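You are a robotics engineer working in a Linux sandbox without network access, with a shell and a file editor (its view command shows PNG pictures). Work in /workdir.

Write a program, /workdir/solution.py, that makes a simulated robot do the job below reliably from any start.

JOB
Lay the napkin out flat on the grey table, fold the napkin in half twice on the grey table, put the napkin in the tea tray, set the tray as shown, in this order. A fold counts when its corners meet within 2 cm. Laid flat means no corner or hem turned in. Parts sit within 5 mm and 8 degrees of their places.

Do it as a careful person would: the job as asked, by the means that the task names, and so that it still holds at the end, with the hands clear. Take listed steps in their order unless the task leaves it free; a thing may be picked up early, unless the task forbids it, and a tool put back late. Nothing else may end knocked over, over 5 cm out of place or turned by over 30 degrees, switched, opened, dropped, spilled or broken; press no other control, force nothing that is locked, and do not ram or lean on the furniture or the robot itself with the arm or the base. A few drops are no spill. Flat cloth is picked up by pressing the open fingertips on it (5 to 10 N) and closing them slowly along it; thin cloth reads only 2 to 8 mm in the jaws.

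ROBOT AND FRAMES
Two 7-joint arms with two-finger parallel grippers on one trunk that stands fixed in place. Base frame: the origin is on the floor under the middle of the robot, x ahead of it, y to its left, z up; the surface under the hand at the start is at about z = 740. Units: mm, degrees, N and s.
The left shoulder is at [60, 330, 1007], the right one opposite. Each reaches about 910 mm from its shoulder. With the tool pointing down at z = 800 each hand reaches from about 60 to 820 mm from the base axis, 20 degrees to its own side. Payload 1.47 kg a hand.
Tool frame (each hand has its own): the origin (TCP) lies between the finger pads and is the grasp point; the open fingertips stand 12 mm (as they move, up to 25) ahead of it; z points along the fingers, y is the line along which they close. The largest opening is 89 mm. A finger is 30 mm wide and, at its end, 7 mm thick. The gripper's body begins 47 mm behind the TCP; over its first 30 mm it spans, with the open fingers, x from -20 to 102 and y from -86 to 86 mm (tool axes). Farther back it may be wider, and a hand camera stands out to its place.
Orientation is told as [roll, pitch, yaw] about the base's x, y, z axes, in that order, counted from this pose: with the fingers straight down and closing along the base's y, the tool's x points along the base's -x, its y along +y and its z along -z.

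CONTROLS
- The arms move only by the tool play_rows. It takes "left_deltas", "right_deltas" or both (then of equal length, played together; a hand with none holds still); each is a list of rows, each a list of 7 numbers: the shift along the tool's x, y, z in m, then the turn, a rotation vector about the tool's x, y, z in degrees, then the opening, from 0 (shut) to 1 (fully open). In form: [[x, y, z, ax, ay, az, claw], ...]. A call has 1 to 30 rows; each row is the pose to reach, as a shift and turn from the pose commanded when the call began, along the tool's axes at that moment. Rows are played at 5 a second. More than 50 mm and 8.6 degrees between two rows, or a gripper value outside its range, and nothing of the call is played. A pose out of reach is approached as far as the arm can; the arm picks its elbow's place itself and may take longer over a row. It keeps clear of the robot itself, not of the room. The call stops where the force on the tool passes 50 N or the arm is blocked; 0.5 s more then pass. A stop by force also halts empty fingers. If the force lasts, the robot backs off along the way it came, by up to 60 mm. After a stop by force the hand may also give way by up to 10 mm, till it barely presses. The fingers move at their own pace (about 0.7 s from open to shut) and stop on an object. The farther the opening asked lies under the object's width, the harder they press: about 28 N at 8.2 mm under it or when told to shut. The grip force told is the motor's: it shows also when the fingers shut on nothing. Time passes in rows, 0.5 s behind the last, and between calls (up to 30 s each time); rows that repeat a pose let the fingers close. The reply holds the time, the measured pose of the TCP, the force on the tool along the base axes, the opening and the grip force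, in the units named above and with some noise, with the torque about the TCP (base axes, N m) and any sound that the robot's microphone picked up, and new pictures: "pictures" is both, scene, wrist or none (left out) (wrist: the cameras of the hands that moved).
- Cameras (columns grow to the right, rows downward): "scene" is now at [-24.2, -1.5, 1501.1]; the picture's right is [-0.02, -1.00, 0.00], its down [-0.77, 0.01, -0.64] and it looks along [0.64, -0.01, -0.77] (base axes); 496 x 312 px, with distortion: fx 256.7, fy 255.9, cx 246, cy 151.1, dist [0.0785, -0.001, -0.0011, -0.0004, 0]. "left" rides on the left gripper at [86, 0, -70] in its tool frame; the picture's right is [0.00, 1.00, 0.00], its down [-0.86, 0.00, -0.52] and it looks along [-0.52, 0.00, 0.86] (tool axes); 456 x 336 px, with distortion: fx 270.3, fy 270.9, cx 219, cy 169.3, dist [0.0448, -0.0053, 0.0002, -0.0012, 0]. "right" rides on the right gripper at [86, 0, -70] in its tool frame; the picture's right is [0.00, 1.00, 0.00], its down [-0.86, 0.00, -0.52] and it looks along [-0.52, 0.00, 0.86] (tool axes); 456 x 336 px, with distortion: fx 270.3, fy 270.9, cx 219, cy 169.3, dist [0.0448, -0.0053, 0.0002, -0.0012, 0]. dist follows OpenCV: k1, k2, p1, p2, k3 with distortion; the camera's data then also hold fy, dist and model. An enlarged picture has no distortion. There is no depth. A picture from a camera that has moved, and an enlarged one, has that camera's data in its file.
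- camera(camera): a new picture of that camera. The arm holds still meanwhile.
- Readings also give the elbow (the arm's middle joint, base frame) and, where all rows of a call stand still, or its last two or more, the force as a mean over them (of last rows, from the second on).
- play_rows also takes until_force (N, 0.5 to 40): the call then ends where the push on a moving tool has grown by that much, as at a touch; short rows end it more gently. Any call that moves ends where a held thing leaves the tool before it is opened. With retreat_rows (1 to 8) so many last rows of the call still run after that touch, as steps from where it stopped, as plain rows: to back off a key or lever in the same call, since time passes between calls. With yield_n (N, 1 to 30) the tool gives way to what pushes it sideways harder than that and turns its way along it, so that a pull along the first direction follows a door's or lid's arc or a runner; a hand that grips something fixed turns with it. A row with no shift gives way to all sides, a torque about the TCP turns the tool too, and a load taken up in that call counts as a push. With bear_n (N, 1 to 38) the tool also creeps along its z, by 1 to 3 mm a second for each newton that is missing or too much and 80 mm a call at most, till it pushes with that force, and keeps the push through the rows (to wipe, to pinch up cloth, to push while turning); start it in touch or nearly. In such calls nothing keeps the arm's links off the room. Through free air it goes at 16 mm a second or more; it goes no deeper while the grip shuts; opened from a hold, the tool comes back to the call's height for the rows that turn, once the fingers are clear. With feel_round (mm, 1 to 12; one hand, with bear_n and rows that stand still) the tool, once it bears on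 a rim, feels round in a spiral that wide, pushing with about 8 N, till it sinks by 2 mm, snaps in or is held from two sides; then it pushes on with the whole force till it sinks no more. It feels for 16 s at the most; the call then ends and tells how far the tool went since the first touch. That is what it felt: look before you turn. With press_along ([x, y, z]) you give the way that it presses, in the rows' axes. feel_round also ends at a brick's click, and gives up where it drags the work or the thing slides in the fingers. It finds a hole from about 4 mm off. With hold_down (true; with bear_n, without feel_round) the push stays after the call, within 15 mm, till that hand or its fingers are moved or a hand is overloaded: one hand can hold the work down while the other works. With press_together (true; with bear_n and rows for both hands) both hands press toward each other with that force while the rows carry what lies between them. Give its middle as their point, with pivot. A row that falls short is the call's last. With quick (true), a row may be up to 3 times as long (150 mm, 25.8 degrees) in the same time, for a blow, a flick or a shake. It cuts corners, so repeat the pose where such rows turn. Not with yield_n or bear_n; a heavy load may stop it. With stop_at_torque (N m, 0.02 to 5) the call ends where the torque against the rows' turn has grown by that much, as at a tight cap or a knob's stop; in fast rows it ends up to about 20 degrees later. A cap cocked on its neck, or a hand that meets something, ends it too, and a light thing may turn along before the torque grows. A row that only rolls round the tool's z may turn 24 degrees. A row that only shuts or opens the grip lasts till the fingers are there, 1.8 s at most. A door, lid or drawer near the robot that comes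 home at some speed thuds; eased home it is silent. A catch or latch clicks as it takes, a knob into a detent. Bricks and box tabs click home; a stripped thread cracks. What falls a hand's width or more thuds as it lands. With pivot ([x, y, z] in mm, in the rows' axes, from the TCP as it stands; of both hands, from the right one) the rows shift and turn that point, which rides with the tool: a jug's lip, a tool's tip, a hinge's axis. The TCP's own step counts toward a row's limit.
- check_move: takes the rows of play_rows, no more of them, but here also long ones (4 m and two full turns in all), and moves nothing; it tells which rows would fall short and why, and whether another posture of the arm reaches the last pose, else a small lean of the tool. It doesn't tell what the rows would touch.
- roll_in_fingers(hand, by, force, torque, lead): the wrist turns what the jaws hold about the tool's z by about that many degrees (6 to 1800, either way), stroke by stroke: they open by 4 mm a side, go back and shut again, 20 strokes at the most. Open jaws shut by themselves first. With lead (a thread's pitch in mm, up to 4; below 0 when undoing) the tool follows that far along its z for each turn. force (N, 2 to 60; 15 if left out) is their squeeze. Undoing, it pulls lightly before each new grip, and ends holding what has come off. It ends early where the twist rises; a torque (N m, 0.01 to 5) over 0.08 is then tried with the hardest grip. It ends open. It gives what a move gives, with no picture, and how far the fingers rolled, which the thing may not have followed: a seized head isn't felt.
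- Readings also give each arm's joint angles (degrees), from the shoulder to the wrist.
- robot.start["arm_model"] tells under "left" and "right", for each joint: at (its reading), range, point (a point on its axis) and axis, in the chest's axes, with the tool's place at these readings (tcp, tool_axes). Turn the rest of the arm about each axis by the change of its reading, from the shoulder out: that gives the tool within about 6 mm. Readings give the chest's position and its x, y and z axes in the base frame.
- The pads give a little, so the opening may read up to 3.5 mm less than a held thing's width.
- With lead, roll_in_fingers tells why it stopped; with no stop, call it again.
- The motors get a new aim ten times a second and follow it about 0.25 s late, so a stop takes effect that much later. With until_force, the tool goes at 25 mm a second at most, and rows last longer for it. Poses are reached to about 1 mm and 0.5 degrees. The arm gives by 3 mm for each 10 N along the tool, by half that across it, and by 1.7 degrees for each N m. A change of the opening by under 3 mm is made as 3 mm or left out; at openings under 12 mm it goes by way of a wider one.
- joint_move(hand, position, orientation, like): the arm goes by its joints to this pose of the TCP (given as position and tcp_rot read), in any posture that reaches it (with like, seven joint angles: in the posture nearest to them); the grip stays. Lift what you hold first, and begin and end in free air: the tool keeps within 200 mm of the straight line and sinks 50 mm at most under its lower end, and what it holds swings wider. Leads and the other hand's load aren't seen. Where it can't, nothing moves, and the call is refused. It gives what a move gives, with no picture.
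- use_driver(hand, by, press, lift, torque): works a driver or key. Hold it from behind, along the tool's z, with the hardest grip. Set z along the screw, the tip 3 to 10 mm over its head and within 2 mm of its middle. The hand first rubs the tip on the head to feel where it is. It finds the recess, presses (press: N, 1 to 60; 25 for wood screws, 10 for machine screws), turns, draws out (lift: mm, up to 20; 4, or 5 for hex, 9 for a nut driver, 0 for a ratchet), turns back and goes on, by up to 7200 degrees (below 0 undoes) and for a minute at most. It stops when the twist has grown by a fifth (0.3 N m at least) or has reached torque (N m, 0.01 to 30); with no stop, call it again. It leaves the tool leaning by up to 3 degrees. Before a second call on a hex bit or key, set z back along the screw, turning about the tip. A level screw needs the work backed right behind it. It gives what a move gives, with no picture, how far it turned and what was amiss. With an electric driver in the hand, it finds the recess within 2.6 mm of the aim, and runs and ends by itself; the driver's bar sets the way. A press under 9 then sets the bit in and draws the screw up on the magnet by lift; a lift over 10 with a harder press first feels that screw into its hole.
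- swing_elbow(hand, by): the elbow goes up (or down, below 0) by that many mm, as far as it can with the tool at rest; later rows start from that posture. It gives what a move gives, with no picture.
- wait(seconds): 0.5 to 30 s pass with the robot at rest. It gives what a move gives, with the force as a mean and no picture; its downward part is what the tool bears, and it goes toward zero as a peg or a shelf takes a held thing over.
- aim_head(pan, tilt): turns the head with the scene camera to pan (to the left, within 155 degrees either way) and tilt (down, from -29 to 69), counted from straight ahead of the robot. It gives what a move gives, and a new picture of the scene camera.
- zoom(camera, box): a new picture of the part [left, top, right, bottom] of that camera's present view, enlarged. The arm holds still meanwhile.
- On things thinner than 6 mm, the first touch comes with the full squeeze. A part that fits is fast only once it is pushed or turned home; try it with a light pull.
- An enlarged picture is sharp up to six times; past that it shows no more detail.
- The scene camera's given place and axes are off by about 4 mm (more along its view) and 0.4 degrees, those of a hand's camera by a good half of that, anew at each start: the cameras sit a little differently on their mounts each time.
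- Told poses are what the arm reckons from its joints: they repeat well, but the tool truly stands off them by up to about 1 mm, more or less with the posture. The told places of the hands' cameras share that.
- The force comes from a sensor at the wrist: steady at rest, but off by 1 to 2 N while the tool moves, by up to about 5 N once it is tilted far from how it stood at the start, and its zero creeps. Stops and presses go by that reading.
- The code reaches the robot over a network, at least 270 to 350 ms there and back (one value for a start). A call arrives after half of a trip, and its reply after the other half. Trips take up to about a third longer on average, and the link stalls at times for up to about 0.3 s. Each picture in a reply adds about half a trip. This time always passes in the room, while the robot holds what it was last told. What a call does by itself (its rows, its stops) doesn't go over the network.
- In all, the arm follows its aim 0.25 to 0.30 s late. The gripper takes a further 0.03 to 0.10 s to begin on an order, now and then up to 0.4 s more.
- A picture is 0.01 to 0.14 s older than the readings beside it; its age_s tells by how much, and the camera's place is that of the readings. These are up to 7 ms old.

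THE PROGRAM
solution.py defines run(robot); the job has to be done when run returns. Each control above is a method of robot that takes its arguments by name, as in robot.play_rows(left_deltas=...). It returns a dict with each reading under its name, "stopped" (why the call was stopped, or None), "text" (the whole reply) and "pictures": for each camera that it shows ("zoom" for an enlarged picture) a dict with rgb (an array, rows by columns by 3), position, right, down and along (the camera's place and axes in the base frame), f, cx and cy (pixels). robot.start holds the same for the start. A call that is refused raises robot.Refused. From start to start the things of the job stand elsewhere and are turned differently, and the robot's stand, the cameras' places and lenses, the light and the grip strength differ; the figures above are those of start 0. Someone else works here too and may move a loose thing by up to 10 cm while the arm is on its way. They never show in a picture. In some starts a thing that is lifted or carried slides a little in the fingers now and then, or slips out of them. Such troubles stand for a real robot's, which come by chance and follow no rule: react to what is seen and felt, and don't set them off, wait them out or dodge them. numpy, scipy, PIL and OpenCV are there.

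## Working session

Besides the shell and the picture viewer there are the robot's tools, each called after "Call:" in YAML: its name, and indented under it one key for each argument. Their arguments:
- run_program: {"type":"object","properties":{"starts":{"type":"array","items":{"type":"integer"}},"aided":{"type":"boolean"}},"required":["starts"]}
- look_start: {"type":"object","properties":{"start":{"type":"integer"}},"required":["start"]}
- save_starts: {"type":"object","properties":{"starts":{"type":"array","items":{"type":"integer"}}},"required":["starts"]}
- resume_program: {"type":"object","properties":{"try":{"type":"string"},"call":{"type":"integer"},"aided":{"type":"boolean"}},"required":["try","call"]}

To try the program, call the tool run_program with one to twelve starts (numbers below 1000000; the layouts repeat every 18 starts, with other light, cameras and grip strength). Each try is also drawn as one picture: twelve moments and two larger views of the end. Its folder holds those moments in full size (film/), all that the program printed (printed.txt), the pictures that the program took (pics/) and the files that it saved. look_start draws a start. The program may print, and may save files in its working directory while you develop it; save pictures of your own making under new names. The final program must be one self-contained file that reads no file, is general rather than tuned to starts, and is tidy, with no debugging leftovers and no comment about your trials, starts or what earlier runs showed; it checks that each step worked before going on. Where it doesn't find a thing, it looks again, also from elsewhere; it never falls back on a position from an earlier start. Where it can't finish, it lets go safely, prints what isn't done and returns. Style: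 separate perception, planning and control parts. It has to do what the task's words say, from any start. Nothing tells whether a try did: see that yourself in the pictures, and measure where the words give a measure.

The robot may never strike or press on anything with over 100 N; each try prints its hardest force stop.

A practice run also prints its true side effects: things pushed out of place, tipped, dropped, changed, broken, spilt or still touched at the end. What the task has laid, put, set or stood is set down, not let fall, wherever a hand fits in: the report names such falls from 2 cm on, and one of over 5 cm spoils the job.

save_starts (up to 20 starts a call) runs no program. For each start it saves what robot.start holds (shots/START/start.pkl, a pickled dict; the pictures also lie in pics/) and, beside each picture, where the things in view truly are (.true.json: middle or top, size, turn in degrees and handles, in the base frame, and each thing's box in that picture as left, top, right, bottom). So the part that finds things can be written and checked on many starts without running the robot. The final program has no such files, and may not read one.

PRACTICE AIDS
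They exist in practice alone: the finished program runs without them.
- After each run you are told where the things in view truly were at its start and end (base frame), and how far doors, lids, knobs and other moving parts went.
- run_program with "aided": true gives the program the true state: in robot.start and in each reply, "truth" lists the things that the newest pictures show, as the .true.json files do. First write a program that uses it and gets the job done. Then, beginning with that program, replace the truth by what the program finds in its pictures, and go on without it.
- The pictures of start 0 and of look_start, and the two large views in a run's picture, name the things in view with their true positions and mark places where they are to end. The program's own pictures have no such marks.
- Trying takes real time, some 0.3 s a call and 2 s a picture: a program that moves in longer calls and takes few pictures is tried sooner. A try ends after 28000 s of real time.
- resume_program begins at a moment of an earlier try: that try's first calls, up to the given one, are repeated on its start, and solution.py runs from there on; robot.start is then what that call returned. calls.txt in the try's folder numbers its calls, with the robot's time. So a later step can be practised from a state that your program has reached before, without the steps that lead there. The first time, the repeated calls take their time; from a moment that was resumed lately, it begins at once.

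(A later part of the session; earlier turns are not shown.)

```bash
cd /workdir; cat src/22_napkin.py src/24_tea_set.py
```

```text
# ----------------------------------------------------------------------------
# Perception: the napkin
# ----------------------------------------------------------------------------

Room = namedtuple("Room", "near far right left")  # the free part of the table that the left hand can work on
FAR, LEFT, NEAR, RIGHT = range(4)                 # the sides of the napkin


def yellowness(colours):
    """High for the napkin's yellow, near zero for grey, white and wood in any light."""
    return colours[..., 2] - np.maximum(colours[..., 1], 0.12 - colours[..., 1])


class Cloth:
    """The napkin as it lies in a top view."""

    def __init__(self, view, mask, yellow):
        self.view, self.mask, self.yellow = view, mask, yellow
        self.area = mask.sum() * view.scale ** 2
        self.centre = view.places(mask).mean(0)
        self.whole = not (grown(mask, 3) & ~view.seen).any()
        contour = max(cv2.findContours(mask.astype(np.uint8), cv2.RETR_EXTERNAL, cv2.CHAIN_APPROX_NONE)[0], key=len)
        points = view.place(contour[:, 0])
        if cv2.contourArea(contour, oriented=True) < 0:
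            points = points[::-1]
        run = np.r_[0, np.cumsum(np.linalg.norm(np.diff(points, axis=0), axis=1))]
        # The outline runs anticlockwise in steps of 2 mm.
        self.outline = np.stack([np.interp(np.arange(0, run[-1], 2.0), run, points[:, k]) for k in (0, 1)], 1)

    def across_stripes(self, places, blur=8.0):
        """The direction across the stripes at each place."""
        inner = grown(self.mask, -4 / self.view.scale)
        slope_y, slope_x = np.gradient(cv2.GaussianBlur(self.yellow, (0, 0), 1.0 / self.view.scale))
        doubled = [cv2.GaussianBlur(part * inner, (0, 0), blur / self.view.scale)
                   for part in (slope_x ** 2 - slope_y ** 2, 2 * slope_x * slope_y)]
        angle = np.arctan2(self.view.at(doubled[1], places), self.view.at(doubled[0], places)) / 2
        return np.stack([np.cos(angle), np.sin(angle)], -1)

    def tangents(self, reach=5):
        chords = np.roll(self.outline, -reach, 0) - np.roll(self.outline, reach, 0)
        return chords / np.maximum(np.linalg.norm(chords, axis=1, keepdims=True), 1e-6)


def find_cloth(view):
    """The napkin in a top view, or None."""
    yellow = yellowness(view.tones)
    seeds = grown(grown((yellow > 0.22) & view.seen, -2 / view.scale), 8 / view.scale)
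    pieces = blobs(seeds, 3000 / view.scale ** 2)
    if not pieces:
        return None
    around = grown(pieces[0], 30 / view.scale) & ~grown(pieces[0], 6 / view.scale) & view.seen
    ground, cloth = np.median(yellow[around]), np.percentile(yellow[pieces[0]], 65)
    yellow = ((yellow - ground) / (cloth - ground)).astype(np.float32)
    mask = (yellow > 0.45) & grown(pieces[0], 12 / view.scale) & view.seen
    mask = grown(grown(mask, -1 / view.scale), 1 / view.scale)
    mask = grown(grown(mask, 7 / view.scale), -7 / view.scale)
    return Cloth(view, ndimage.binary_fill_holes(blobs(mask)[0]), yellow)


def longest_hem(cloth):
    """The longest stretch of the outline on which the stripes end, and its inward normals."""
    tangents = cloth.tangents()
    inward = tangents[:, ::-1] * [-1, 1]
    across = cloth.across_stripes(cloth.outline + 12 * inward)
    deep = cloth.view.at(cloth.mask.astype(float), cloth.outline + 40 * inward) > 0.5
    score = np.where((abs((across * tangents).sum(1)) > 0.7) & deep, 1.0, -1.5)
    best, total, first = (0.0, 0, 1), 0.0, 0
    for k, value in enumerate(np.tile(score, 2)):
        total, first = (total + value, first) if total > 0 else (value, k)
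        if total > best[0] and k - first < len(score):
            best = (total, first, k + 1)
    stretch = np.arange(best[1], best[2]) % len(score)
    return cloth.outline[stretch], inward[stretch]


class Sheet:
    """The rectangle that fits the napkin's outline. Side k faces the direction angle + 90 k."""

    def __init__(self, cloth):
        outline, tangents = cloth.outline, cloth.tangents(8)
        angles = np.arctan2(tangents[:, 1], tangents[:, 0])
        angle = np.angle(np.exp(4j * angles).sum()) / 4
        for _ in range(3):
            angle = np.angle(np.exp(4j * angles[np.cos(4 * (angles - angle)) > 0.85]).sum() + 1e-6) / 4
        self.angle = float(np.degrees(angle))
        self.normals = np.array([unit(self.angle + 90 * k) for k in range(4)])
        self.sides = np.zeros(4)
        for k, normal in enumerate(self.normals):
            out = outline @ normal
            on_side = (out > out.max() - 25) & (abs(tangents @ normal) < 0.25)
            self.sides[k] = np.median(out[on_side]) if on_side.any() else out.max()
        corner_gaps = np.linalg.norm(outline[None] - self.corners[:, None], axis=2).min(1)
        self.worst_gap = max(corner_gaps.max(), abs((outline @ self.normals.T - self.sides).max(1)).max())
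        self.bluntness = [self.missing_tip(outline, k) for k in range(4)]
        self.add_white_hem(cloth)

    def missing_tip(self, outline, k):
        """By how much corner k falls short of the point where the two hems beside it would meet."""
        inside = (self.corners[k] - outline) @ self.normals[[k, (k + 1) % 4]].T
        hems = [inside[(along > 32) & (along < 75) & (across < 28), i] for i, (across, along)
                in enumerate((inside.T, inside.T[::-1]))]
        return (inside.sum(1).min() - sum(np.median(hem) if len(hem) else 0 for hem in hems)) / np.sqrt(2)

    def add_white_hem(self, cloth):
        """The yellow outline leaves out a white hem: it lies along the stripes, on the paler side."""
        across = cloth.across_stripes(self.centre[None], 40.0)[0]
        first = int(abs(across @ self.normals[1]) > 0.7)
        paleness = cloth.view.tones[..., 0] + cloth.view.tones[..., 2]
        scores = []
        for k in (first, first + 2):
            hem = np.linspace(self.corners[k - 1], self.corners[k], 30)[3:-3]
            on, beyond = (cloth.view.at(paleness, hem + out * self.normals[k]) for out in (4, 11))
            scores.append(np.median(on - beyond))
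        self.white_side = first + 2 * int(scores[1] > scores[0])
        self.sides[self.white_side] += STRIPE

    @property
    def corners(self):
        """Corner k lies between the sides k and k + 1."""
        feet = self.sides[:, None] * self.normals
        return feet + np.roll(feet, -1, 0)

    @property
    def centre(self):
        return self.corners.mean(0)

    @property
    def size(self):
        return self.sides[:2] + self.sides[2:]


def stripe_edge(cloth, sheet, place, inward):
    """The point of a side hem, near the place, that lies a whole number of stripes from the white hem."""
    if sheet.white_side in (LEFT, RIGHT):
        return place
    runs, lanes = np.arange(-20.0, 20.1, 0.5), np.multiply.outer(np.arange(0.0, 24.0, 2.0), inward)
    ahead = -sheet.normals[sheet.white_side]
    yellow = cloth.view.at(cloth.yellow, place + lanes[:, None] + np.multiply.outer(runs + STRIPE / 2, ahead)).mean(0)
    yellow = ndimage.gaussian_filter1d(yellow, STRIPE, mode="nearest") + (abs(runs) > STRIPE_PITCH / 2)
    return place + runs[yellow.argmin()] * ahead


def centre_line(cloth, sheet):
    """Where the line along the middle of a strip meets its right hem, and that line's direction."""
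    places = cloth.view.places(cloth.mask)
    runs = places @ sheet.normals[LEFT]
    right, left = (places[abs(runs - run) < 12].mean(0) for run in (25 - sheet.sides[RIGHT], sheet.sides[LEFT] - 40))
    along = unit(azimuth(left - right))
    return right - 25 * along, along


def find_room(cloth):
    """The free part of the table round the napkin, or None if an edge is not in the picture."""
    view = cloth.view
    left = find_edge(view, cloth.centre, cloth.mask, "left")
    near = left and find_edge(view, cloth.centre, cloth.mask | (view.y > left(view.x)), "near")
    if near is None:
        return None
    near = near(cloth.centre[1] - 100)
    left = left(near + 110)
    table = (view.x > near + 10) & (view.x < near + 400) & (view.y < left - 10) & view.seen & ~grown(cloth.mask, 15)
    warmth = view.tones[..., 1] - np.median(view.tones[..., 1][table])
    things = grown(grown(table & (warmth > 0.1) & (view.y < cloth.centre[1] - 150), -4), 4)
    far, right = LEFT_HAND_RANGE
    return Room(near, min(near + 385, far), max(view.y[things].max(initial=-np.inf) + 30, right), left)


def centred(picture):
    """A hand's picture with its camera's place corrected: the shut fingers stand straight ahead of that place."""
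    row, first = int(picture["cy"] + 0.25 * picture["f"]), int(picture["cx"]) - 60
    band = tones(picture["rgb"][row - 12:row + 13, first:first + 121])
    black = (band[..., 0] < np.percentile(band[..., 0], 80) - 0.6) & (yellowness(band) < 0.15)
    column = first + np.nonzero(black)[1].mean() if black.any() else picture["cx"]
    aside = FINGER_DEPTH * (column - picture["cx"]) / picture["f"]
    return {**picture, "position": picture["position"] - aside * np.array(picture["right"])}


def overlength(picture, place, sheet, inward):
    """By how much more cloth lies on the far side of a pinched place than on its near side."""
    view = TopView(centred(picture), place, 200)
    runs, lanes = np.arange(45.0, 170.0), np.multiply.outer(np.arange(50.0, 75.0, 4.0), inward)
    lengths = []
    for way in sheet.normals[[FAR, NEAR]]:
        yellow = view.at(yellowness(view.tones), place + lanes[:, None] + np.multiply.outer(runs, way))
        cloth = np.pad(yellow > np.percentile(yellow[:, :50], 70) / 2, ((0, 0), (20, 20)))
        cloth = ndimage.binary_closing(cloth, np.ones((1, 13)))[:, 20:]
        lengths.append(np.median([row.argmax() + row[row.argmax():].argmin() for row in cloth]))
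    return lengths[0] - lengths[1] + STRIPE * {FAR: 1, NEAR: -1}.get(sheet.white_side, 0)


# ----------------------------------------------------------------------------
# Perception: the tea set
#
# Colours are taken relative to the table's grey, which removes the camera's cast.
# ----------------------------------------------------------------------------

def ramp(values, low, high):
    return np.clip((values - low) / (high - low), 0, 1).astype(np.float32)


def redness(colours):
    return ramp(colours[..., 1] - colours[..., 2], 0.3, 0.7)


def is_copper(colours):
    return (colours[..., 1] > 0.36) & (colours[..., 2] > 0.31) & (colours[..., 1] - colours[..., 2] < 0.3)


def is_green(colours):
    return (colours[..., 1] < -0.12) & (colours[..., 2] > -0.02)


def red_edges(colours, scale):
    return ramp(np.hypot(*np.gradient(cv2.GaussianBlur(redness(colours), (0, 0), 1.0 / scale), scale)), 0, 0.22)


def green_lines(colours, scale):
    warmth = cv2.GaussianBlur(colours[..., 1].astype(np.float32), (0, 0), 1.0 / scale)
    dip = cv2.morphologyEx(warmth, cv2.MORPH_BLACKHAT, disc(7 / scale))
    return ramp(dip, 0.012, 0.04 if scale > 0.7 else 0.08) * (warmth < 0.07)


def brass_lines(colours, scale):
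    return ramp(cv2.morphologyEx(colours[..., 0].astype(np.float32), cv2.MORPH_TOPHAT, disc(4 / scale)), 0.08, 0.3)


# A round thing and the circle by which it is found: that circle's usual height over the table,
# the filter that brings it out, and how much of it has to show.
Kind = namedtuple("Kind", "name radius height level lines least")
SAUCER = Kind("saucer", 28.8, 13.5, 17.0, red_edges, 0.33)
BEAKER = Kind("beaker", 23.3, 50.0, 57.0, green_lines, 0.58)
CADDY = Kind("caddy", 22.0, 60.0, 65.0, None, None)
WIDE_RING = Kind("wide ring", 32.4, 2.0, TRAY_FLOOR + 2, brass_lines, 0.36)
SMALL_RING = Kind("small ring", 25.4, 2.0, TRAY_FLOOR + 2, brass_lines, 0.36)

# The parts that can fall over: their radii at heights over their middle, and how their colour stands out.
WARM, GREEN = (0, 3, 3), (0, -7, 0)
PROFILE = {CADDY: ((-29.3, 22), (29.3, 22)), BEAKER: ((-25, 15), (-8, 23.8), (25, 24.6))}
TINT = {CADDY: WARM, BEAKER: GREEN}
HAS_COLOUR = {CADDY: is_copper, BEAKER: is_green}


class Part(namedtuple("Part", "centre axis", defaults=[(0.0, 0.0, 1.0)])):
    @property
    def place(self):
        return self.centre[:2]

    @property
    def tilt(self):
        return float(np.degrees(np.arccos(np.clip(self.axis[2], -1, 1))))

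    @property
    def stands(self):
        return self.tilt < 11


def table_grey(picture, near):
    """The table's colour in a picture that shows more bare table than anything else."""
    view = TopView(picture, picture["position"], 350, 3.0, fingers=True)
    return np.median(view.tones[view.seen & (view.x > near + 5)], axis=0)


def find_circles(picture, grey, kind, around, reach):
    """The centres of the things of that kind within reach of a place, the nearest first."""
    scale = 0.4 if reach < 80 else 1.0
    view = TopView(picture, around, reach + kind.radius + 5, scale, TABLE + kind.level, fingers=reach > 80)
    half = int((kind.radius + 4) / scale)
    steps = np.arange(-half, half + 1) * scale
    kernel = np.exp(-0.5 * (np.hypot(*np.meshgrid(steps, steps)) - kind.radius) ** 2)
    match = cv2.filter2D(kind.lines(view.tones - grey, scale) * view.seen, -1, kernel / kernel.sum())
    match[np.hypot(view.x - around[0], view.y - around[1]) > reach] = 0
    centres = []
    while match.max() > kind.least:
        top = match >= 0.97 * match.max()
        best = view.place(np.unravel_index(match.argmax(), match.shape)[::-1])
        away = np.hypot(view.x - best[0], view.y - best[1])
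        centres.append(view.places(top & (away < 3)).mean(0))
        match[away < 1.6 * kind.radius] = 0
    return sorted(centres, key=lambda centre: distance(centre, around))


def find_patches(picture, grey, near, has_colour):
    """The middles of the things of a colour on the table, the largest first."""
    view = TopView(picture, picture["position"], 450, 1.5, TABLE + 35, fingers=True)
    mask = has_colour(view.tones - grey) & view.seen & (view.x > near + 25)
    return [view.places(piece).mean(0) for piece in blobs(grown(grown(mask, -2), 3), 150)]


class Tray(namedtuple("Tray", "centre row")):
    """The tray's middle, and the direction of the row of rings: the rings lie to the left of it."""

    def place(self, along, leftward):
        return self.centre + along * unit(self.row) + leftward * unit(self.row + 90)

    def ring(self, k):
        return self.place(74.0 * k, 107.0)

    @property
    def bed(self):
        """The middle of the napkin's compartment."""
        return self.place(0, -50.0)

    def heights(self, places):
        """How high the tray's floor, rims and divider stand at the places: nought beside the tray."""
        own = (places - self.centre) @ np.transpose([unit(self.row), unit(self.row + 90)])
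        outside = (abs(own) - np.array(TRAY_SIZE) / 2).max(-1)
        on_rim = (outside > -7) | (abs(own[..., 1] - 57) < 4)
        return np.where(on_rim, TRAY_RIM, TRAY_FLOOR) * (outside < 3)

    def beds(self, places):
        """Whether all the places lie within that compartment."""
        inside = abs((places - self.bed) @ np.transpose([unit(self.row), unit(self.row + 90)]))
        return (inside < np.array(BED_SIZE) / 2).all()


def outline_contrast(picture, colours, points, tint, gap):
    """How clearly a thing of that tint ends along the outline of the points, from 0 to 1."""
    hull = cv2.convexHull(project(picture, points).astype(np.float32))[:, 0]
    sides = np.roll(hull, -1, 0) - hull
    lengths = np.linalg.norm(sides, axis=1)
    outward = sides[:, ::-1] * [1, -1] / lengths[:, None]
    pixels = hull + np.multiply.outer(np.linspace(0.05, 0.95, 10), sides)
    step = sample(colours, pixels - gap * outward) - sample(colours, pixels + gap * outward)
    return np.average(np.tanh(step @ tint + abs(step[..., 0])).mean(0), weights=lengths)


def fit_outline(pictures, shape, tint, guesses):
    """The pose at which the points shape(pose) outline a thing of that tint, on or just over the table. Or None."""
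    def misfit(pose, images, gap):
        points = shape(pose)
        afloat = max(abs(points[:, 2].min() - TABLE - 4) - 6, 0)
        return 0.01 * afloat - np.mean([outline_contrast(*pair, points, tint, gap) for pair in zip(pictures, images)])

    for gap, keep in ((8.0, 3), (4.0, 2), (1.5, 1)):
        images = [cv2.GaussianBlur(tones(picture["rgb"]), (0, 0), gap / 2) for picture in pictures]
        steps = np.eye(len(guesses[0]) + 1)[:, 1:] * 1.5 * gap
        fits = sorted((optimize.minimize(misfit, guess, (images, gap), "Nelder-Mead",
                                         options=dict(initial_simplex=guess + steps, xatol=gap / 15, fatol=1))
                       for guess in guesses), key=lambda fit: fit.fun)[:keep]
        guesses = [fit.x for fit in fits]
    return guesses[0] if fits[0].fun < -0.45 else None


def find_tray(picture, grey, near):
    """The tray in a picture that shows most of it, or None."""
    def shape(pose):
        corners = [Tray(pose[:2], pose[2]).place(*corner) for corner in np.array(TRAY_SIZE) / 2 * CORNERS]
        return np.array([over_table(corner, height) for corner in corners for height in (8, 17)])

    view = TopView(picture, picture["position"], 450, 1.5, TABLE + 15, fingers=True)
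    colours = view.tones - grey
    wood = (colours[..., 1] > 0.22) & (colours[..., 1] < 0.42) & (colours[..., 0] < -0.25) & (view.x > near + 10)
    pieces = blobs(grown(grown(wood & view.seen, -2), 4), 6000)
    if not pieces:
        return None
    centre, _, angle = cv2.minAreaRect(view.places(pieces[0]).astype(np.float32))
    pose = fit_outline([picture], shape, WARM, [np.r_[centre, angle + turn] for turn in (0, 90)])
    if pose is None:
        return None
    trays = [Tray(pose[:2], (pose[2] + 90) % 180 + turn) for turn in (-90, 90)]
    return max(trays, key=lambda tray: sum(len(find_circles(picture, grey, kind, tray.ring(k), 12))
                                           for k, kind in ((-1, WIDE_RING), (0, SMALL_RING), (1, WIDE_RING))))


def ground_heights(picture, grey, tray, places):
    """How high the bare table, the pale board or the tray stands at each place."""
    colours = sample(tones(picture["rgb"]), project(picture, np.insert(places, 2, TABLE + 9, axis=-1))) - grey
    heights = tray.heights(places)
    return np.where(heights > 0, heights, 9.0 * (colours[..., 1] > 0.1) + 9.0 * (colours[..., 1] > 0.25))


def wall_points(centre, axis, profile, angles, towards=(1.0, 0.1, 0.01)):
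    """Points on a round wall; the angles count round its axis from the given direction."""
    side = np.cross(axis, towards)
    side /= np.linalg.norm(side)
    circle = unit(angles).T @ [np.cross(side, axis), side]
    return np.array([centre + height * axis + radius * circle for height, radius in profile])


def find_body(pictures, kind, around):
    """A beaker or the caddy, standing or fallen, from pictures taken at different places. Or None."""
    def shape(pose):
        axis = leaning(pose[3:]).apply([0, 0, 1])
        return wall_points(pose[:3], axis, PROFILE[kind], np.arange(0, 360, 15.0)).reshape(-1, 3)

    turns = range(0, 180 if kind is CADDY else 360, 45)
    leans = [(0, 0)] + [80 * unit(turn) for turn in turns] + [(170, 0)] * (kind is BEAKER)
    pose = fit_outline(pictures, shape, TINT[kind], [np.r_[over_table(around, 32), lean] for lean in leans])
    if pose is None:
        return None
    centre, axis = pose[:3], leaning(pose[3:]).apply([0, 0, 1])
    if kind is CADDY and abs(axis[2]) > 0.7:
        axis *= np.sign(axis[2])
    elif kind is CADDY:
        axis = max((axis, -axis), key=lambda way: sum(groove_depth(picture, centre, way) for picture in pictures))
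    if not Part(centre, axis).stands:
        return Part(centre, axis)
    centre = fit_outline(pictures, lambda middle: shape(np.r_[middle, 0, 0]), TINT[kind], [centre])
    return None if centre is None else Part(centre)


def groove_depth(picture, centre, axis):
    """How dark a line runs round the caddy where the lid's edge would be if the axis pointed to the lid."""
    profile = [(height, CADDY.radius) for height in np.arange(6, 24, 0.5)]
    wall = wall_points(centre, axis, profile, np.arange(-45, 46, 3.0), picture["position"] - centre)
    light = sample(tones(picture["rgb"])[..., 0], project(picture, wall)).mean(1)
    return (np.minimum(light[:-10], light[10:]) - light[5:-5]).max()
```

```bash
cd /workdir; cat src/30_planning.py src/32_tea_plan.py src/40_control.py
```

```text
# ----------------------------------------------------------------------------
# Planning: the napkin
# ----------------------------------------------------------------------------

Grip = namedtuple("Grip", "place heading")
HANG = 110.0  # how far the pack hangs under the fingertips that hold its spine


def hand_for(place):
    return "left" if place[1] > LEFT_HAND_RANGE[1] else "right"


def hem_middle(cloth):
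    """A place just inside the middle of the longest free hem, heading into the cloth."""
    hem, inward = longest_hem(cloth)
    middle = len(hem) // 2
    heading = azimuth(inward[max(middle - 10, 0):middle + 10].mean(0))
    return Grip(hem[middle] + 22 * unit(heading), wrap(heading, 90))


def within(room, place, margin):
    return np.clip(place, [room.near + margin, room.right + margin], [room.far - margin, room.left - margin])


def corner_towards(cloth, room, direction, inset=38.0):
    """A place to press on, just inside the cloth's farthest point in that direction."""
    tip = cloth.outline[np.argmax(cloth.outline @ unit(direction))]
    place = tip - inset * unit(azimuth(tip - cloth.centre))
    return np.array([max(place[0], room.near + 22), min(place[1], room.left - 22)])


def room_corner(room, direction):
    """How far a corner of the cloth may be drawn in that direction."""
    ahead, leftward = unit(direction) > 0
    return np.array([room.far - 65 if ahead else room.near + 70, room.left - 40 if leftward else room.right + 35])


def brushing(hand, sheet, corner):
    """The poses that skim the shut fingertips outward over a corner of the sheet."""
    tip, inward = sheet.corners[corner], -unit(sheet.angle + 45 + 90 * corner)
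    lean = lean_to_reach(hand, over_table(tip, 60))
    return [tips_at(over_table(tip + inset * inward, height), 0, lean)
            for inset, height in ((40, 70), (40, 12), (38, 4), (38, 4), (20, 4), (0, 4), (-6, 4), (-6, 60))]


def is_open(sheet, slack):
    """Whether the napkin shows its whole square, with no corner or hem turned in."""
    return sheet.worst_gap < 11 and max(sheet.bluntness) < 9 and sheet.size.min() > NAPKIN - slack


def is_nearly_open(sheet):
    return sheet.worst_gap < 45 and sheet.size.min() > NAPKIN - 30


def is_folded(sheet, folds):
    """Whether the napkin has the outline that so many true folds give."""
    return sheet.worst_gap < 26 and (abs(sheet.size - [NAPKIN / 2, NAPKIN / folds]) < 25).all()


def middle_line(cloth, sheet):
    """For each hand its end of the line that halves the sheet from left to right, its camera outside."""
    left, right = (stripe_edge(cloth, sheet, sheet.centre + (sheet.size[1] / 2 - 14) * outward, -outward)
                   for outward in sheet.normals[[LEFT, RIGHT]])
    return {"left": Grip(left, azimuth(left - right)), "right": Grip(right, azimuth(right - left))}


def ready_to_fold(sheet, room):
    """Whether the sheet lies wholly on the table, where both hands can take it."""
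    on_table = sheet.corners[:, 0].min() > room.near and sheet.corners[:, 1].max() < room.left
    reach = distance(sheet.corners[2:].mean(0), SHOULDER["right"][:2])
    return on_table and reach < 690 and abs(sheet.angle) < 20


def folding_place(room):
    """Where the flat sheet's middle is to lie: on a far table, close to the near edge."""
    return np.array([np.clip(620, room.near + 163, room.near + 175), room.right + NAPKIN / 2])


def tow(sheet, side, centre, inset=30.0):
    """Where to press inside that side, and where to draw that place to, to bring the sheet square to a new centre."""
    out, heading = sheet.size[side % 2] / 2 - inset, 90 * (side % 2)
    return (Grip(sheet.centre + out * sheet.normals[side], heading + sheet.angle),
            Grip(centre + out * unit(90 * side), heading))


def overhanging(sheet, room, side, by):
    """The sheet's centre when its near or its left side hangs so far over the table's edge."""
    (x, y), (depth, width) = folding_place(room), sheet.size
    return np.array([room.near - by + depth / 2, y] if side == NEAR else [x, room.left + by - width / 2])


def leaning_back(hand, point, heading, by):
    """The pinch whose fingers point back towards the robot by as near that angle as the arm's reach allows."""
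    poses = [pinch_at(point, heading, (change - by, 0)) for change in sorted(np.arange(-30, 60, 2.5), key=abs)]
    return min(poses, key=lambda pose: max(abs(arm_span(hand, pose) - 435) - 190, 0))


def carrying(point, heading, slant, tilt=0.0):
    """The pose that holds a hanging pack by its upper edge, which runs along the heading.

    The fingers come in at the slant within the pack's plane; the tilt turns that plane about the edge.
    """
    turn = Rotation.from_rotvec([*tilt * unit(heading), 0], degrees=True).as_matrix()
    return pinch_at(point, *heading_and_lean(turn @ tool_axes(heading, slant * unit(heading))))


def handing_over(place, slant):
    """The left hand's pose at the pack's closed corner, and the right hand's round the middle of its spine."""
    spine, inward = (np.r_[0, unit(slant + turn)] for turn in (-135, -45))
    corner = over_table(place, 220)
    return carrying(corner, 90, slant), carrying(corner + 60 * spine + 15 * inward, -90, -45 - slant)


def trailing(hand, place, room):
    """The poses that lift the napkin from a place, clear of everything, and trail it out on the free table."""
    points = [over_table(place, 390)] + [over_table(folding_place(room) + [0, run * SIDE[hand] - 25], height)
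                                         for run, height in ((-85, 390), (-65, 160), (85, 25))]
    return [pinch_at(point, 0, lean_to_reach(hand, point)) for point in points]


def way_into(tray):
    """The right hand's poses that draw a hanging pack over the tray's right rim, which combs its corners straight."""
    heading = (tray.row + 90) % 180 - 90
    path = ((0, 200, 0), (165, 175, 0), (165, HANG + 12, 0), (120, HANG - 2, 5), (75, HANG - 8, 15), (35, 85, 28),
            (-5, 55, 40), (-42, 26, 45))
    for slant in range(0, 31, 2):
        poses = [carrying(over_table(tray.bed + run * unit(heading - 90), height), heading, slant, -tilt)
                 for run, height, tilt in path]
        if max(arm_span("right", pose) for pose in poses) < 635:
            break
    return poses


# ----------------------------------------------------------------------------
# Planning: the tea set
# ----------------------------------------------------------------------------

FALLEN_GRIP = 14.0  # how far the TCP stays behind a fallen part's axis

# The pose in which a fallen part is taken, its width in the fingers, and how it is rested: the fingers' lean
# along the heading, and the direction of its top from that heading, or None if it stands.
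Turning = namedtuple("Turning", "cost take width lean top")


def strain(pose):
    """By how much a pose of the right hand lies outside the arm's easy range."""
    return max(abs(arm_span("right", pose) - 435) - 165, 0)


def headings_at(place):
    """The headings that the right hand can take at a place, the most natural first."""
    return azimuth(place - SHOULDER["right"][:2]) + np.array(sorted(range(-130, 131, 10), key=abs))


def view_from_above(place, height=250.0):
    poses = [camera_at(over_table(place, height), heading) for heading in headings_at(place)]
    return min(poses, key=strain)


def holding(kind, place, height, heading, lean):
    """The hand round an upright part, its fingertips at that height and leaning forward by lean."""
    tips = over_table(place + 12 * np.tan(np.radians(lean)) * unit(heading), height)
    return tips_at(tips, heading, lean * unit(heading), 2 * kind.radius)


def under_fingers(place, heading, runs, ground):
    """How high the ground stands under each of the two fingers, at these distances from the place between them."""
    ways = np.multiply.outer(np.multiply.outer((-1, 1), runs), unit(heading + 90))
    return ground(place + ways[:, :, None] + np.outer([-15, 0, 15], unit(heading))).max(2)


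def grasp_heading(kind, place, lean, others, ground):
    """The heading that keeps the fingers off the other parts and, at a saucer, gives both low and even ground."""
    def cost(heading):
        reach = np.multiply.outer(np.linspace(-1, 1, 15) * (kind.radius + 36), unit(heading + 90))
        crowding = sum(max(58 - np.linalg.norm(place + reach - other, axis=1).min(), 0) for other in others)
        under = under_fingers(place, heading, kind.radius + np.arange(6, 24, 3), ground) * (kind is SAUCER)
        highest = under[:, :3].max(1)
        unevenness = np.ptp(highest) + highest.max() + under.mean()
        return crowding + unevenness + strain(holding(kind, place, 10, heading, lean))

    return min(headings_at(place), key=cost)


def round_fallen(point, heading, lean, opening):
    """The hand round a fallen part, at a point of its axis."""
    return tcp_at(point - FALLEN_GRIP * tool_axes(heading, lean)[:, 2], heading, lean, opening)


def awkwardness(pose, others):
    """How far the right hand reaches into the other tall parts, and out of its easy range."""
    centres, radii = hand_balls(pose)
    crowding = sum(max((radii + 32 - np.linalg.norm(centres - over_table(other, 42), axis=1)).max(), 0)
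                   for other in others)
    roll = abs(wrap(pose[3] - azimuth(pose[:3] - SHOULDER["right"])))
    return 5 * crowding + strain(shifted(pose, [0, 0, 80] - 50 * axes_of(pose)[:, 2])) + max(roll - 120, 0) / 2


def turnings(kind, part, tray, others):
    """The ways to take a fallen part and to turn it upright, or else onto its side.

    Each is a pose of the hand relative to the part: rolled round its axis and pitched away from its top.
    """
    top = azimuth(part.axis)
    tumble = leaning(-part.tilt * unit(top)).as_matrix()
    for roll, pitch, shift in product(range(0, 360, 15), range(-120, 151, 15), (7, 0, 14)):
        axes = tumble @ tool_axes(top + roll, pitch * unit(top + roll))
        if axes[2, 2] > -0.83:
            continue
        point, (heading, lean) = part.centre + shift * part.axis, heading_and_lean(axes)
        ground = under_fingers(point[:2], heading, kind.radius + np.arange(0, 19, 3), tray.heights).max()
        lowest = point[2] - abs(axes[2]) @ [15, kind.radius + 16, 8]
        lift = max(TABLE + max(ground + 2, 8) - lowest, 0)
        take = round_fallen(point + [0, 0, lift], heading, lean, 2 * kind.radius + 18)
        side = 0 if -35 < pitch < 65 else np.sign(pitch)
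        turned = pitch - 90 * side
        cost = awkwardness(take, others) + 18 * abs(side) + 3 * max(lift - 3, 0) + 10 * abs(axes[2, 1])
        yield Turning(cost + abs(turned) / 20, take, 2 * kind.radius, turned, 90 - 90 * side if side else None)


def by_its_ends(kind, part, others):
    """The ways to take a lying part by its two ends, and to lay it down as it is."""
    length = PROFILE[kind][-1][0] - PROFILE[kind][0][0]
    for top, pitch in product((-90, 90), (0, -20, 20)):
        heading = azimuth(part.axis) - top
        take = round_fallen(part.centre + [0, 0, 3], heading, pitch * unit(heading), length + 18)
        yield Turning(awkwardness(take, others) + 40 + 3 * abs(part.tilt - 90), take, length, pitch, top)


def alike(pose, other):
    """Whether in two poses the fingers close at much the same place, and along much the same line."""
    return distance(pose[:3], other[:3]) < 25 and abs(axes_of(pose)[:, 1] @ axes_of(other)[:, 1]) > 0.9


def resting(kind, turning, room, others):
    """The pose in which the turned part rests on the free table, within easy reach for what comes next."""
    poses = []
    for leftward in (0, 60, 120):
        spot = np.array([max(room.near + 100, 540), max(room.right + 70, 40) + leftward])
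        for heading in headings_at(spot):
            put = round_fallen(over_table(spot, kind.height / 2), heading, turning.lean * unit(heading),
                               turning.width - 9)
            cost = awkwardness(put, others)
            if turning.top is not None:
                top = heading + turning.top
                again = round_fallen(over_table(spot, kind.radius), top, -30 * unit(top), FULL_OPEN)
                cost += awkwardness(again, others)
            poses.append((cost, put))
    return min(poses, key=lambda pair: pair[0])[1]


def clear_of_rims(tray, place, others):
    """The nearest place where a saucer has room for the fingers, off the tray's rims and the other parts."""
    room = np.multiply.outer(np.arange(0, 41, 4), unit(np.arange(0, 360, 10)).T)
    spots = [place + step for step in product(range(-60, 61, 4), repeat=2)]
    clear = [spot for spot in spots if tray.heights(spot + room).max() < TRAY_RIM
             and all(distance(spot, other) > 2 * SAUCER.radius for other in others)]
    return min(clear, key=partial(distance, place), default=place)


# ----------------------------------------------------------------------------
# Control
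# ----------------------------------------------------------------------------

PARKED = {hand: tcp_at([400, 420 * side, 1030], 0, opening=FULL_OPEN) for hand, side in SIDE.items()}


class Arms:
    """Moves the hands along poses and keeps the robot's latest readings."""

    def __init__(self, robot):
        self.robot = robot
        self.readings = dict(robot.start)
        self.camera_error = {hand: np.zeros(2) for hand in HANDS}  # along the picture's right and down
        self.opening = {hand: self.width(hand) for hand in HANDS}       # as last asked for

    def call(self, control, **arguments):
        try:
            reply = getattr(self.robot, control)(**arguments)
        except self.robot.Refused as refusal:
            raise Failed(f"the robot refused a move: {refusal}") from None
        self.readings.update(reply)
        return reply

    def width(self, hand):
        return self.readings[hand + "_gripper_width"]

    def holds(self, hand):
        return self.width(hand) > self.opening[hand] + 0.7

    def force(self, hand):
        return np.array(self.readings[hand + "_ft_force"])

    def measured(self, hand):
        """Where the hand stands, its opening being the one last asked for."""
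        axes = Rotation.from_euler("xyz", self.readings[hand + "_tcp_rot"], degrees=True).as_matrix()
        heading, lean = heading_and_lean(axes @ np.diag([-1.0, 1.0, -1.0]))
        position = np.array(self.readings[hand + "_position"], float)
        return tcp_at(position, wrap(heading, azimuth(position - SHOULDER[hand])), lean, self.opening[hand])

    def pose(self, hand):
        """Where the hand was told to stand: it gives way to the force on it."""
        pose, force = self.measured(hand), self.force(hand)
        if np.linalg.norm(force) < 2.5:
            return pose
        axes = axes_of(pose)
        return shifted(pose, -axes @ (axes.T @ force * [0.15, 0.15, 0.3]))

    def move(self, ways, step=45.0, turn=8.0, **options):
        """Takes each named hand through its list of poses, the hands in step with each other."""
        now = {hand: self.pose(hand) for hand in ways}
        rows = {hand: [] for hand in ways}
        for goals in zip(*ways.values()):
            goals = {hand: np.array(goal, float) for hand, goal in zip(ways, goals)}
            count = 1
            for hand, goal in goals.items():
                goal[3] = wrap(goal[3], azimuth(goal[:3] - SHOULDER[hand]))
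                change = goal - now[hand]
                count = max(count, np.linalg.norm(change[:3]) / step, np.linalg.norm(change[3:6]) / turn)
            for hand, goal in goals.items():
                rows[hand] += list(np.linspace(now[hand], goal, int(np.ceil(count)) + 1)[1:])
            now = goals
        return self.play(rows, **options)

    def go(self, hand, *poses, **options):
        return self.move({hand: poses}, **options)

    def play(self, rows, **options):
        count = len(next(iter(rows.values())))
        base = {hand: self.pose(hand) for hand in HANDS}
        if min(gap_between(*(rows[h][k] if h in rows else base[h] for h in HANDS)) for k in range(count)) < 0:
            raise Failed("the hands would meet")
        for first in range(0, count, 30):
            deltas = {}
            for hand in rows:
                part = rows[hand][first:first + 30]
                deltas[hand + "_deltas"] = [self.row(base[hand], pose) for pose in part]
                base[hand], self.opening[hand] = part[-1], part[-1][6]
            reply = self.call("play_rows", **deltas, **options)
            if reply["stopped"] and "left the tool" in reply["stopped"]:
                raise Slipped("what was held has slipped out")
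            if reply["stopped"]:
                if "until_force" not in options:
                    raise Failed("a move was stopped: " + reply["stopped"])
                break
            if "out of reach" in reply["text"] and any(distance(self.pose(h)[:3], base[h][:3]) > 10 for h in rows):
                raise Failed("a place is out of reach")
        return reply

    @staticmethod
    def row(base, pose):
        back = axes_of(base).T
        turn = Rotation.from_matrix(back @ axes_of(pose)).as_rotvec(degrees=True)
        return np.r_[back @ (pose[:3] - base[:3]) / 1000, turn, np.clip(pose[6] / FULL_OPEN, 0, 1)].tolist()

    def swing(self, hand, pose, posture=None):
        """Goes through free air to the pose: by the joints, to end in that posture or elbow up, or else straight."""
        out = azimuth(pose[:3] - SHOULDER[hand])
        side = SIDE[hand]
        angles = Rotation.from_matrix(axes_of(pose) @ np.diag([-1.0, 1.0, -1.0])).as_euler("xyz", degrees=True)
        try:
            self.call("joint_move", hand=hand, position=pose[:3].tolist(), orientation=angles.tolist(),
                      like=posture or [-side * out, 0, 0, 100, 0, 70, side * wrap(pose[3] - out)])
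        except Failed:
            self.go(hand, pose)
        if abs(self.opening[hand] - pose[6]) > 1:
            self.go(hand, pose, pose, pose)

    def park(self, hand):
        if distance(self.pose(hand)[:3], PARKED[hand][:3]) > 20:
            self.go(hand, PARKED[hand])

    def rise(self, hands, by, opening):
        """Lifts the hands straight up, whether or not they lose hold of something on the way."""
        poses = {hand: opened(shifted(self.pose(hand), [0, 0, by]), opening) for hand in hands}
        for _ in range(3):
            with suppress(Slipped):
                return self.move({hand: [pose] for hand, pose in poses.items()})

    def let_go(self, hand):
        """Lowers what the hand holds until it rests, opens the fingers and lifts them clear."""
        pose = self.pose(hand)
        if self.holds(hand):
            with suppress(Slipped):
                self.creep(hand, shifted(pose, [0, 0, TABLE + 20 - pose[2]]))
        pose = opened(self.measured(hand), min(self.width(hand) + 16, FULL_OPEN))
        self.go(hand, pose, pose, pose, shifted(pose, [0, 0, max(TABLE + 150 - pose[2], 0)]), step=25)

    def creep(self, hand, pose):
        """Goes slowly to the pose. Tells whether the tool met something on the way and stopped there."""
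        return bool(self.go(hand, pose, step=3, until_force=3.0)["stopped"])

    def picture(self, hand):
        picture = self.call("camera", camera=hand)["pictures"][hand]
        error = self.camera_error[hand] @ [picture["right"], picture["down"]]
        return {**picture, "position": picture["position"] - error}

    def calibrate(self, hand, pictures, places):
        """Learns how the camera sits from where one thing is seen in two pictures with different headings."""
        first, second = (np.array([picture["right"][:2], picture["down"][:2]]) for picture in pictures)
        error = np.linalg.solve((first - second).T, places[0] - places[1])
        if np.linalg.norm(error) > 9:
            raise Failed("a thing has moved between two pictures")
        self.camera_error[hand] += error
```

```bash
cd /workdir; cat src/50_napkin_steps.py
```

```text
# ----------------------------------------------------------------------------
# Steps: the napkin
# ----------------------------------------------------------------------------

VIEW_HEIGHT = 440.0
PINCH_OPENING = 40.0
OVERHANG = 24.0                        # of a hem that is to be taken by its faces
SCOOP_GAP = 7.0                        # between the table's edge and the fingertips that take it
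SCOOP_POSTURE = [-90, 45, 60, 115, -10, 55, -20]  # leaves the shoulder room to turn while the hand comes inward
PACK_THICKNESS = 2.15                  # the least that all four layers read in the jaws
CORNER_BITE = 30.0                     # how far they reach over the pack's closed corner


class NapkinWork:
    """Spreads, folds and stows the napkin."""

    def __init__(self, arms):
        self.arms = arms
        self.room = None                # the free part of the table
        self.cloth = self.sheet = None  # the napkin as last seen
        self.folds = 0

    def view_from(self, place, height, heading=0.0):
        """The napkin as a hand's camera sees it from over the place, or None."""
        hand = hand_for(place)
        self.arms.park("right" if hand == "left" else "left")
        self.arms.swing(hand, camera_at(over_table(place, height), heading))
        picture = self.arms.picture(hand)
        return find_cloth(TopView(picture, picture["position"], 420, fingers=True))

    def find(self):
        """Looks over the table, from one place after another, for the napkin and the room round it."""
        self.arms.swing("right", PARKED["right"])
        for place in ((470, 280), (600, 340), (400, 200), (560, 100), (560, -250), (560, -500)):
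            cloth = self.view_from(place, 520)
            self.room = self.room or (cloth and find_room(cloth))
            if cloth and self.room:
                return self.look(cloth.centre)
        raise Failed("the napkin is not to be seen on the table")

    def look(self, centre, heading=0.0):
        """Looks down on the napkin, which is expected to have its middle at that place."""
        for _ in range(3):
            self.cloth = self.view_from(centre - 55 * unit(heading), VIEW_HEIGHT, heading)
            if self.cloth is None or self.cloth.whole or distance(self.cloth.centre, centre) < 15:
                break
            centre = self.cloth.centre
        if self.cloth is None:
            raise Failed("the napkin is not where it was expected")
        self.sheet = Sheet(self.cloth)

    def calibrate(self):
        """Sees the napkin with the hand turned two ways: the difference tells how the camera sits."""
        pictures, places = [], []
        for heading in (-75, 0):
            self.look(self.sheet.centre, heading)
            pictures.append(self.cloth.view.picture)
            places.append(self.cloth.centre)
        self.arms.calibrate("left", pictures, places)
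        self.look(self.sheet.centre)

    def slide(self, starts, goals, opening, level=0.0):
        """Presses the fingertips on the cloth, which lies at that level or lower, and draws it along."""
        def tips(hand, grip, height):
            lean = lean_to_reach(hand, over_table(grip.place, 0))
            return tips_at(over_table(grip.place, level + height), grip.heading, lean, opening)

        waiting = 4 + int(level / 2)
        self.arms.move({h: [tips(h, starts[h], 110), tips(h, starts[h], 8)] for h in starts})
        self.arms.move({h: [tips(h, starts[h], 3)] * waiting + [tips(h, goals[h], 3)] * 2 for h in starts},
                       step=18, turn=5, bear_n=4)
        self.arms.rise(starts, 90, max(opening, 60))

    def drag(self, start, goal, opening=80.0):
        self.slide({"left": start}, {"left": goal}, opening)
        turn = Rotation.from_euler("z", goal.heading - start.heading, degrees=True).as_matrix()[:2, :2]
        self.look(goal.place + turn @ (self.cloth.centre - start.place))

    def drag_hem(self):
        self.drag(hem_middle(self.cloth), Grip(np.array([self.room.near + 200, self.room.right + 25]), 90))

    def drag_corner(self, direction):
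        """Draws a corner as far as there is room: what is turned under behind it rolls out."""
        self.drag(Grip(corner_towards(self.cloth, self.room, direction), 90),
                  Grip(room_corner(self.room, direction), 90), 20)

    def stretch(self, direction):
        """Holds a corner down with the right hand and draws the opposite one away, to pull pleats out."""
        held, drawn = (corner_towards(self.cloth, self.room, d) for d in (direction, direction + 180))
        if distance(held, drawn) < 190:
            return
        slack = np.clip(NAPKIN * np.sqrt(2) - 76 - distance(held, drawn), 0, 120)
        goal = within(self.room._replace(far=np.inf), drawn + (slack + 12) * unit(azimuth(drawn - held)), 15)
        self.slide({"left": Grip(drawn, 90), "right": Grip(held, 90)},
                   {"left": Grip(goal, 90), "right": Grip(held, 90)}, 20)
        self.look(self.cloth.centre)

    def comb(self, side):
        """Slides one side over the table's edge, where what is turned under falls open, and draws the sheet back."""
        flap = max(self.sheet.bluntness[side - 1], self.sheet.bluntness[side])
        for inset in (30, np.clip(52 + 2 * flap, 76, 120)):
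            self.drag(*tow(self.sheet, side, overhanging(self.sheet, self.room, side, inset - 18), inset))
        home = folding_place(self.room)
        self.drag(*tow(self.sheet, (side + 2) % 4, home))
        for _ in range(2):
            if is_nearly_open(self.sheet) and not ready_to_fold(self.sheet, self.room):
                self.drag(*tow(self.sheet, np.argmax(self.sheet.normals @ (home - self.sheet.centre)), home))

    def brush_corners(self):
        """Skims the shut fingertips outward over each corner, to lay down a tip that stands up."""
        for corners in ({"left": 0, "right": 3}, {"left": 1, "right": 2}):
            self.arms.move({hand: brushing(hand, self.sheet, k) for hand, k in corners.items()}, step=25)
        self.look(self.sheet.centre)

    def flatten(self):
        """Opens the heap by one of its hems, then drags, stretches and combs it until it lies as a whole square."""
        moves = [partial(self.drag_corner, 45), partial(self.drag_corner, -135), partial(self.stretch, -135),
                 partial(self.drag_corner, 135), partial(self.drag_corner, -45), partial(self.stretch, -45)]
        for count, move in enumerate([self.drag_hem] + moves * 3):
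            for side in (NEAR, LEFT):
                if is_nearly_open(self.sheet):
                    self.comb(side)
                    if self.sheet.worst_gap < 18 and ready_to_fold(self.sheet, self.room):
                        self.brush_corners()
                        if is_open(self.sheet, max(11, count + 6)):
                            return
            move()
        raise Failed("the napkin does not come flat")

    def work_fingers(self, grips, start, end):
        """Presses the fingertips on the cloth, takes them slowly from one opening to the other and lifts a little."""
        def tips(hand, height, opening):
            return opened(tips_at(over_table(grips[hand].place, height), grips[hand].heading, opening=start), opening)

        self.arms.move({h: [tips(h, 12, start)] for h in grips})
        openings = [start] * 7 + list(np.linspace(start, end, 9)) + [end] * 3
        with suppress(Slipped):
            self.arms.move({h: [tips(h, 5, opening) for opening in openings] for h in grips}, bear_n=10)
        self.arms.rise(grips, 30, end)

    def unevenness(self, grips):
        """By how much the two halves of the pinched napkin differ in length, at the worse of its two sides."""
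        if not all(map(self.arms.holds, HANDS)):
            return np.inf
        return max(abs(overlength(self.arms.picture(hand), grip.place, self.sheet, -unit(grip.heading)))
                   for hand, grip in grips.items())

    def pinch_middle(self):
        """Pinches both ends of the middle line; where a fingertip has slipped, smooths the cloth and starts again."""
        for allowed in (11, 14, 20):
            grips = middle_line(self.cloth, self.sheet)
            self.arms.move({h: [tips_at(over_table(grip.place, 130), grip.heading, opening=PINCH_OPENING)]
                            for h, grip in grips.items()})
            self.work_fingers(grips, PINCH_OPENING, 0)
            if self.unevenness(grips) < allowed:
                return grips
            self.work_fingers(grips, 0, PINCH_OPENING + 25)
            self.arms.rise(HANDS, 80, FULL_OPEN)
            self.look(self.sheet.centre)
            self.flatten()
        raise Failed("the napkin could not be pinched at its middle")

    def fold_once(self):
        """Lifts the flat napkin by its middle line and draws it, doubled, back onto the table over the near edge."""
        grips = self.pinch_middle()
        half = distance(grips["left"].place, grips["right"].place) / 2
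        edge = np.array([self.room.near, folding_place(self.room)[1]])

        def pose(hand, centre, height, back, opening=0.0, turn=0.0):
            point = over_table(centre + SIDE[hand] * half * unit(turn + 90), height)
            return opened(leaning_back(hand, point, turn + 90 * SIDE[hand], back), opening)

        path = ((-55, 150, 10), (-55, 80, 28), (10, 60, 28), (90, 35, 24), (160, 12, 18), (185, 10, 18))
        release = ((185, 10, 18, 12), (189, 10, 18, 24), (199, 11, 18, 28), (219, 20, 18, 28), (225, 45, 18, 28),
                   (175, 120, 10, 40))
        self.arms.move({h: [pose(h, self.sheet.centre - [40, 0], 150, 0, turn=grips["left"].heading - 90)]
                        + [pose(h, edge + [run, 0], *rest) for run, *rest in path] for h in HANDS}, step=20, turn=4)
        self.arms.move({h: [pose(h, edge + [run, 0], *rest) for run, *rest in release] for h in HANDS}, step=20)
        self.look(edge + [140, 0])
        if not is_folded(self.sheet, 1):
            raise Failed("the first fold is not true")
        self.folds = 1

    def measure_left_edge(self):
        edge = find_edge(self.cloth.view, self.cloth.centre, self.cloth.mask, "left")
        if edge and abs(edge(self.room.near + 110) - self.room.left) < 12:
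            self.room = self.room._replace(left=edge(self.room.near + 110))

    def scoop(self, place):
        """Brings a finger up under the cloth that overhangs the left edge and shuts on it. Tells whether it holds."""
        def pose(out, height, opening):
            return lower_finger_at(over_table(place + [0, out], height), 0, (0, out / 5 - 65), opening)

        above = pinch_at(over_table(place + [0, 30], 130), 0, (0, -50), 64)
        self.arms.swing("left", shifted(above, [0, 0, 60]), SCOOP_POSTURE)
        self.arms.go("left", above, pose(48, -40, 76), pose(0, -40, 76))
        self.arms.go("left", *[pose(0, 0, opening) for opening in (64, 64, 48, 32, 20, 8, 0, 0, 0, 0)], step=12)
        if self.arms.holds("left"):
            return True
        self.arms.go("left", pose(0, 0, 30), pose(40, 0, 30), above)
        return False

    def take_strip_end(self):
        """Slides the strip's left end over the table's edge and takes it. Tells its centre line and where on it."""
        length, left_end = self.sheet.size[1], self.room.left + OVERHANG
        for count in range(5):
            right_end, along = centre_line(self.cloth, self.sheet)
            self.drag(Grip(right_end + (length - 50) * along, azimuth(along)),
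                      Grip(np.array([self.room.near + 100, left_end - 50]), 90))
            right_end, along = centre_line(self.cloth, self.sheet)
            length = max(length, self.sheet.size[1])
            run = (self.room.left + SCOOP_GAP - right_end[1]) / along[1]
            lies_well = abs(right_end[1] + length - left_end) < 5 + count and abs(along[0]) < 0.05 + 0.02 * count
            if self.sheet.size[1] < length - 14 - 2 * count:  # the end hangs down
                left_end -= 4
            elif lies_well and self.scoop(right_end + run * along - [10, 0]):
                return right_end - [10, 0], along, run, length - run
        raise Failed("the end of the folded napkin could not be taken")

    def fold_again(self):
        """Takes the strip's left end by its faces and lays it on the other end."""
        self.measure_left_edge()
        right_end, along, start, end = self.take_strip_end()
        end += 4

        def pose(run, height, lean, opening=0.0):
            return pinch_at(over_table(right_end + run * along, height), azimuth(along) - 90, lean * along, opening)

        path = ((.02, 20, -55), (.15, 50, -30), (.35, 75, 0), (.6, 75, 20), (.85, 45, 40), (1, 20, 50))
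        self.arms.go("left", *[pose(start + share * (end - start), *rest) for share, *rest in path], step=20)
        self.arms.go("left", pose(end, 20, 50, 20), pose(end, 20, 50, 20), pose(end - 30, 40, 50, 20),
                     pose(end - 40, 120, 30, 40), step=15)
        self.look(right_end + [0, NAPKIN / 4])
        if not is_folded(self.sheet, 2):
            raise Failed("the second fold is not true")
        self.folds = 2

    def lift_pack(self):
        """Turns the pack's closed corner over the table's edge, takes it there and lifts it."""
        corner = np.array([self.room.near + 105, self.room.left + SCOOP_GAP + CORNER_BITE])
        start = Grip(self.sheet.centre, self.sheet.angle)
        goal = Grip(corner - self.sheet.size / 2 @ [unit(45), unit(135)], 45)
        for _ in range(3):
            self.drag(start, goal)
            tip = max(self.sheet.corners, key=lambda point: point[1])
            place = np.array([tip[0], self.room.left + SCOOP_GAP])
            if abs(tip[1] - corner[1]) < 10 and self.scoop(place):
                self.arms.go("left", pinch_at(over_table(place, 25), 0, (0, -60)),
                             pinch_at(over_table(place - [20, 40], 110), 0, (0, -30)),
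                             pinch_at(over_table([min(place[0] - 30, 470), place[1] - 90], 220), 0), step=30)
                return
            start = Grip(goal.place + tip - corner, self.sheet.angle % 90)
        raise Failed("the corner of the folded napkin could not be taken")

    def hand_over(self):
        """Passes the hanging pack to the right hand, which takes it by the middle of its spine."""
        place = np.array([np.clip(self.room.near + 150, 410, 520), self.room.right + 150])
        left, right = handing_over(place, 0)
        self.arms.go("left", left, step=30)
        self.arms.swing("right", opened(shifted(right, [0, -120, 70]), 76))
        inward = axes_of(right)[:, 2]
        for deeper in (0, 10):
            grip = shifted(right, deeper * inward)
            self.arms.go("right", opened(shifted(right, -60 * inward), 76),
                         *[opened(grip, opening) for opening in (76, 55, 35, 20, 8, 0, 0, 0, 0)], step=20)
            if self.arms.width("right") > PACK_THICKNESS:
                break
        if not self.arms.holds("right"):
            raise Failed("the right hand has missed the napkin")
        left, right = handing_over(place, -45)
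        self.arms.move({"left": [left], "right": [shifted(right, [0, 0, -deeper])]}, turn=5)
        back = -axes_of(left)[:, 2]
        self.arms.go("left", *[opened(shifted(left, away * back), 30) for away in (0, 0, 50, 150)], step=25)

    def carry_over(self, tray):
        self.arms.go("right", shifted(self.arms.pose("right"), [0, -30, 20]), way_into(tray)[0], step=30, turn=6)

    def lay_in(self, tray):
        """Lays the hanging pack in the tray and slips the lower finger out from under it."""
        way = way_into(tray)
        back = unit(way[0][3] + 90)
        self.arms.go("right", *way[:2], step=30, turn=6)
        self.arms.go("right", *way[2:], step=15)
        self.arms.go("right", *[opened(shifted(way[-1], [*away * back, up]), 22)
                                for away, up in ((0, 0), (0, 0), (36, 26), (28, 100))], step=15)

    def settle(self, tray):
        """Looks at the pack in the tray, and slides it to the middle of its compartment if it lies on a rim."""
        for _ in range(3):
            self.arms.go("right", view_from_above(tray.bed, 330))
            view = TopView(self.arms.picture("right"), tray.bed, 260, height=TABLE + TRAY_FLOOR + 4, fingers=True)
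            cloth = find_cloth(view)
            if cloth is None or not tray.beds(cloth.centre):
                break
            if not is_folded(Sheet(cloth), 2):
                raise Failed("the napkin has come undone in the tray")
            if tray.beds(cloth.outline):
                return
            self.slide({"right": Grip(cloth.centre, 0)}, {"right": Grip(tray.bed, 0)}, 40, TRAY_RIM)
        raise Failed("the napkin does not lie in the tray")

    def recover(self):
        """Lays what a hand still holds of the napkin on the free table, and looks for the napkin anew."""
        for hand in sorted(HANDS[::-1], key=self.arms.holds):
            if [h for h in HANDS if self.arms.holds(h)] == [hand]:
                with suppress(Slipped):
                    self.arms.go(hand, *trailing(hand, self.arms.pose(hand), self.room), step=25)
            pose = opened(self.arms.pose(hand), 30)
            with suppress(Failed):
                self.arms.go(hand, pose, pose, shifted(pose, -80 * axes_of(pose)[:, 2]), step=25)
            self.arms.swing(hand, PARKED[hand])
        self.find()

    def fold(self):
        """Lays the napkin flat and folds it twice, going on from the folds that it is seen to have kept."""
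        if not self.folds or not is_folded(self.sheet, self.folds):
            self.folds = 0
            self.flatten()
            self.calibrate()
            self.fold_once()
        if self.folds == 1:
            self.fold_again()

    def stow(self, tea):
        self.arms.park("left")
        tray = tea.find_tray()
        self.look(self.sheet.centre)
        self.lift_pack()
        self.hand_over()
        self.carry_over(tray)
        self.lay_in(tea.confirm_tray())

    def fold_and_stow(self, tea):
        """Does the napkin's part of the job. Once the napkin has left the free table it is not dragged back."""
        if self.cloth.centre[1] > self.room.right:
            self.fold()
            self.stow(tea)
        self.arms.park("left")
        self.settle(tea.tray or tea.find_tray())
```

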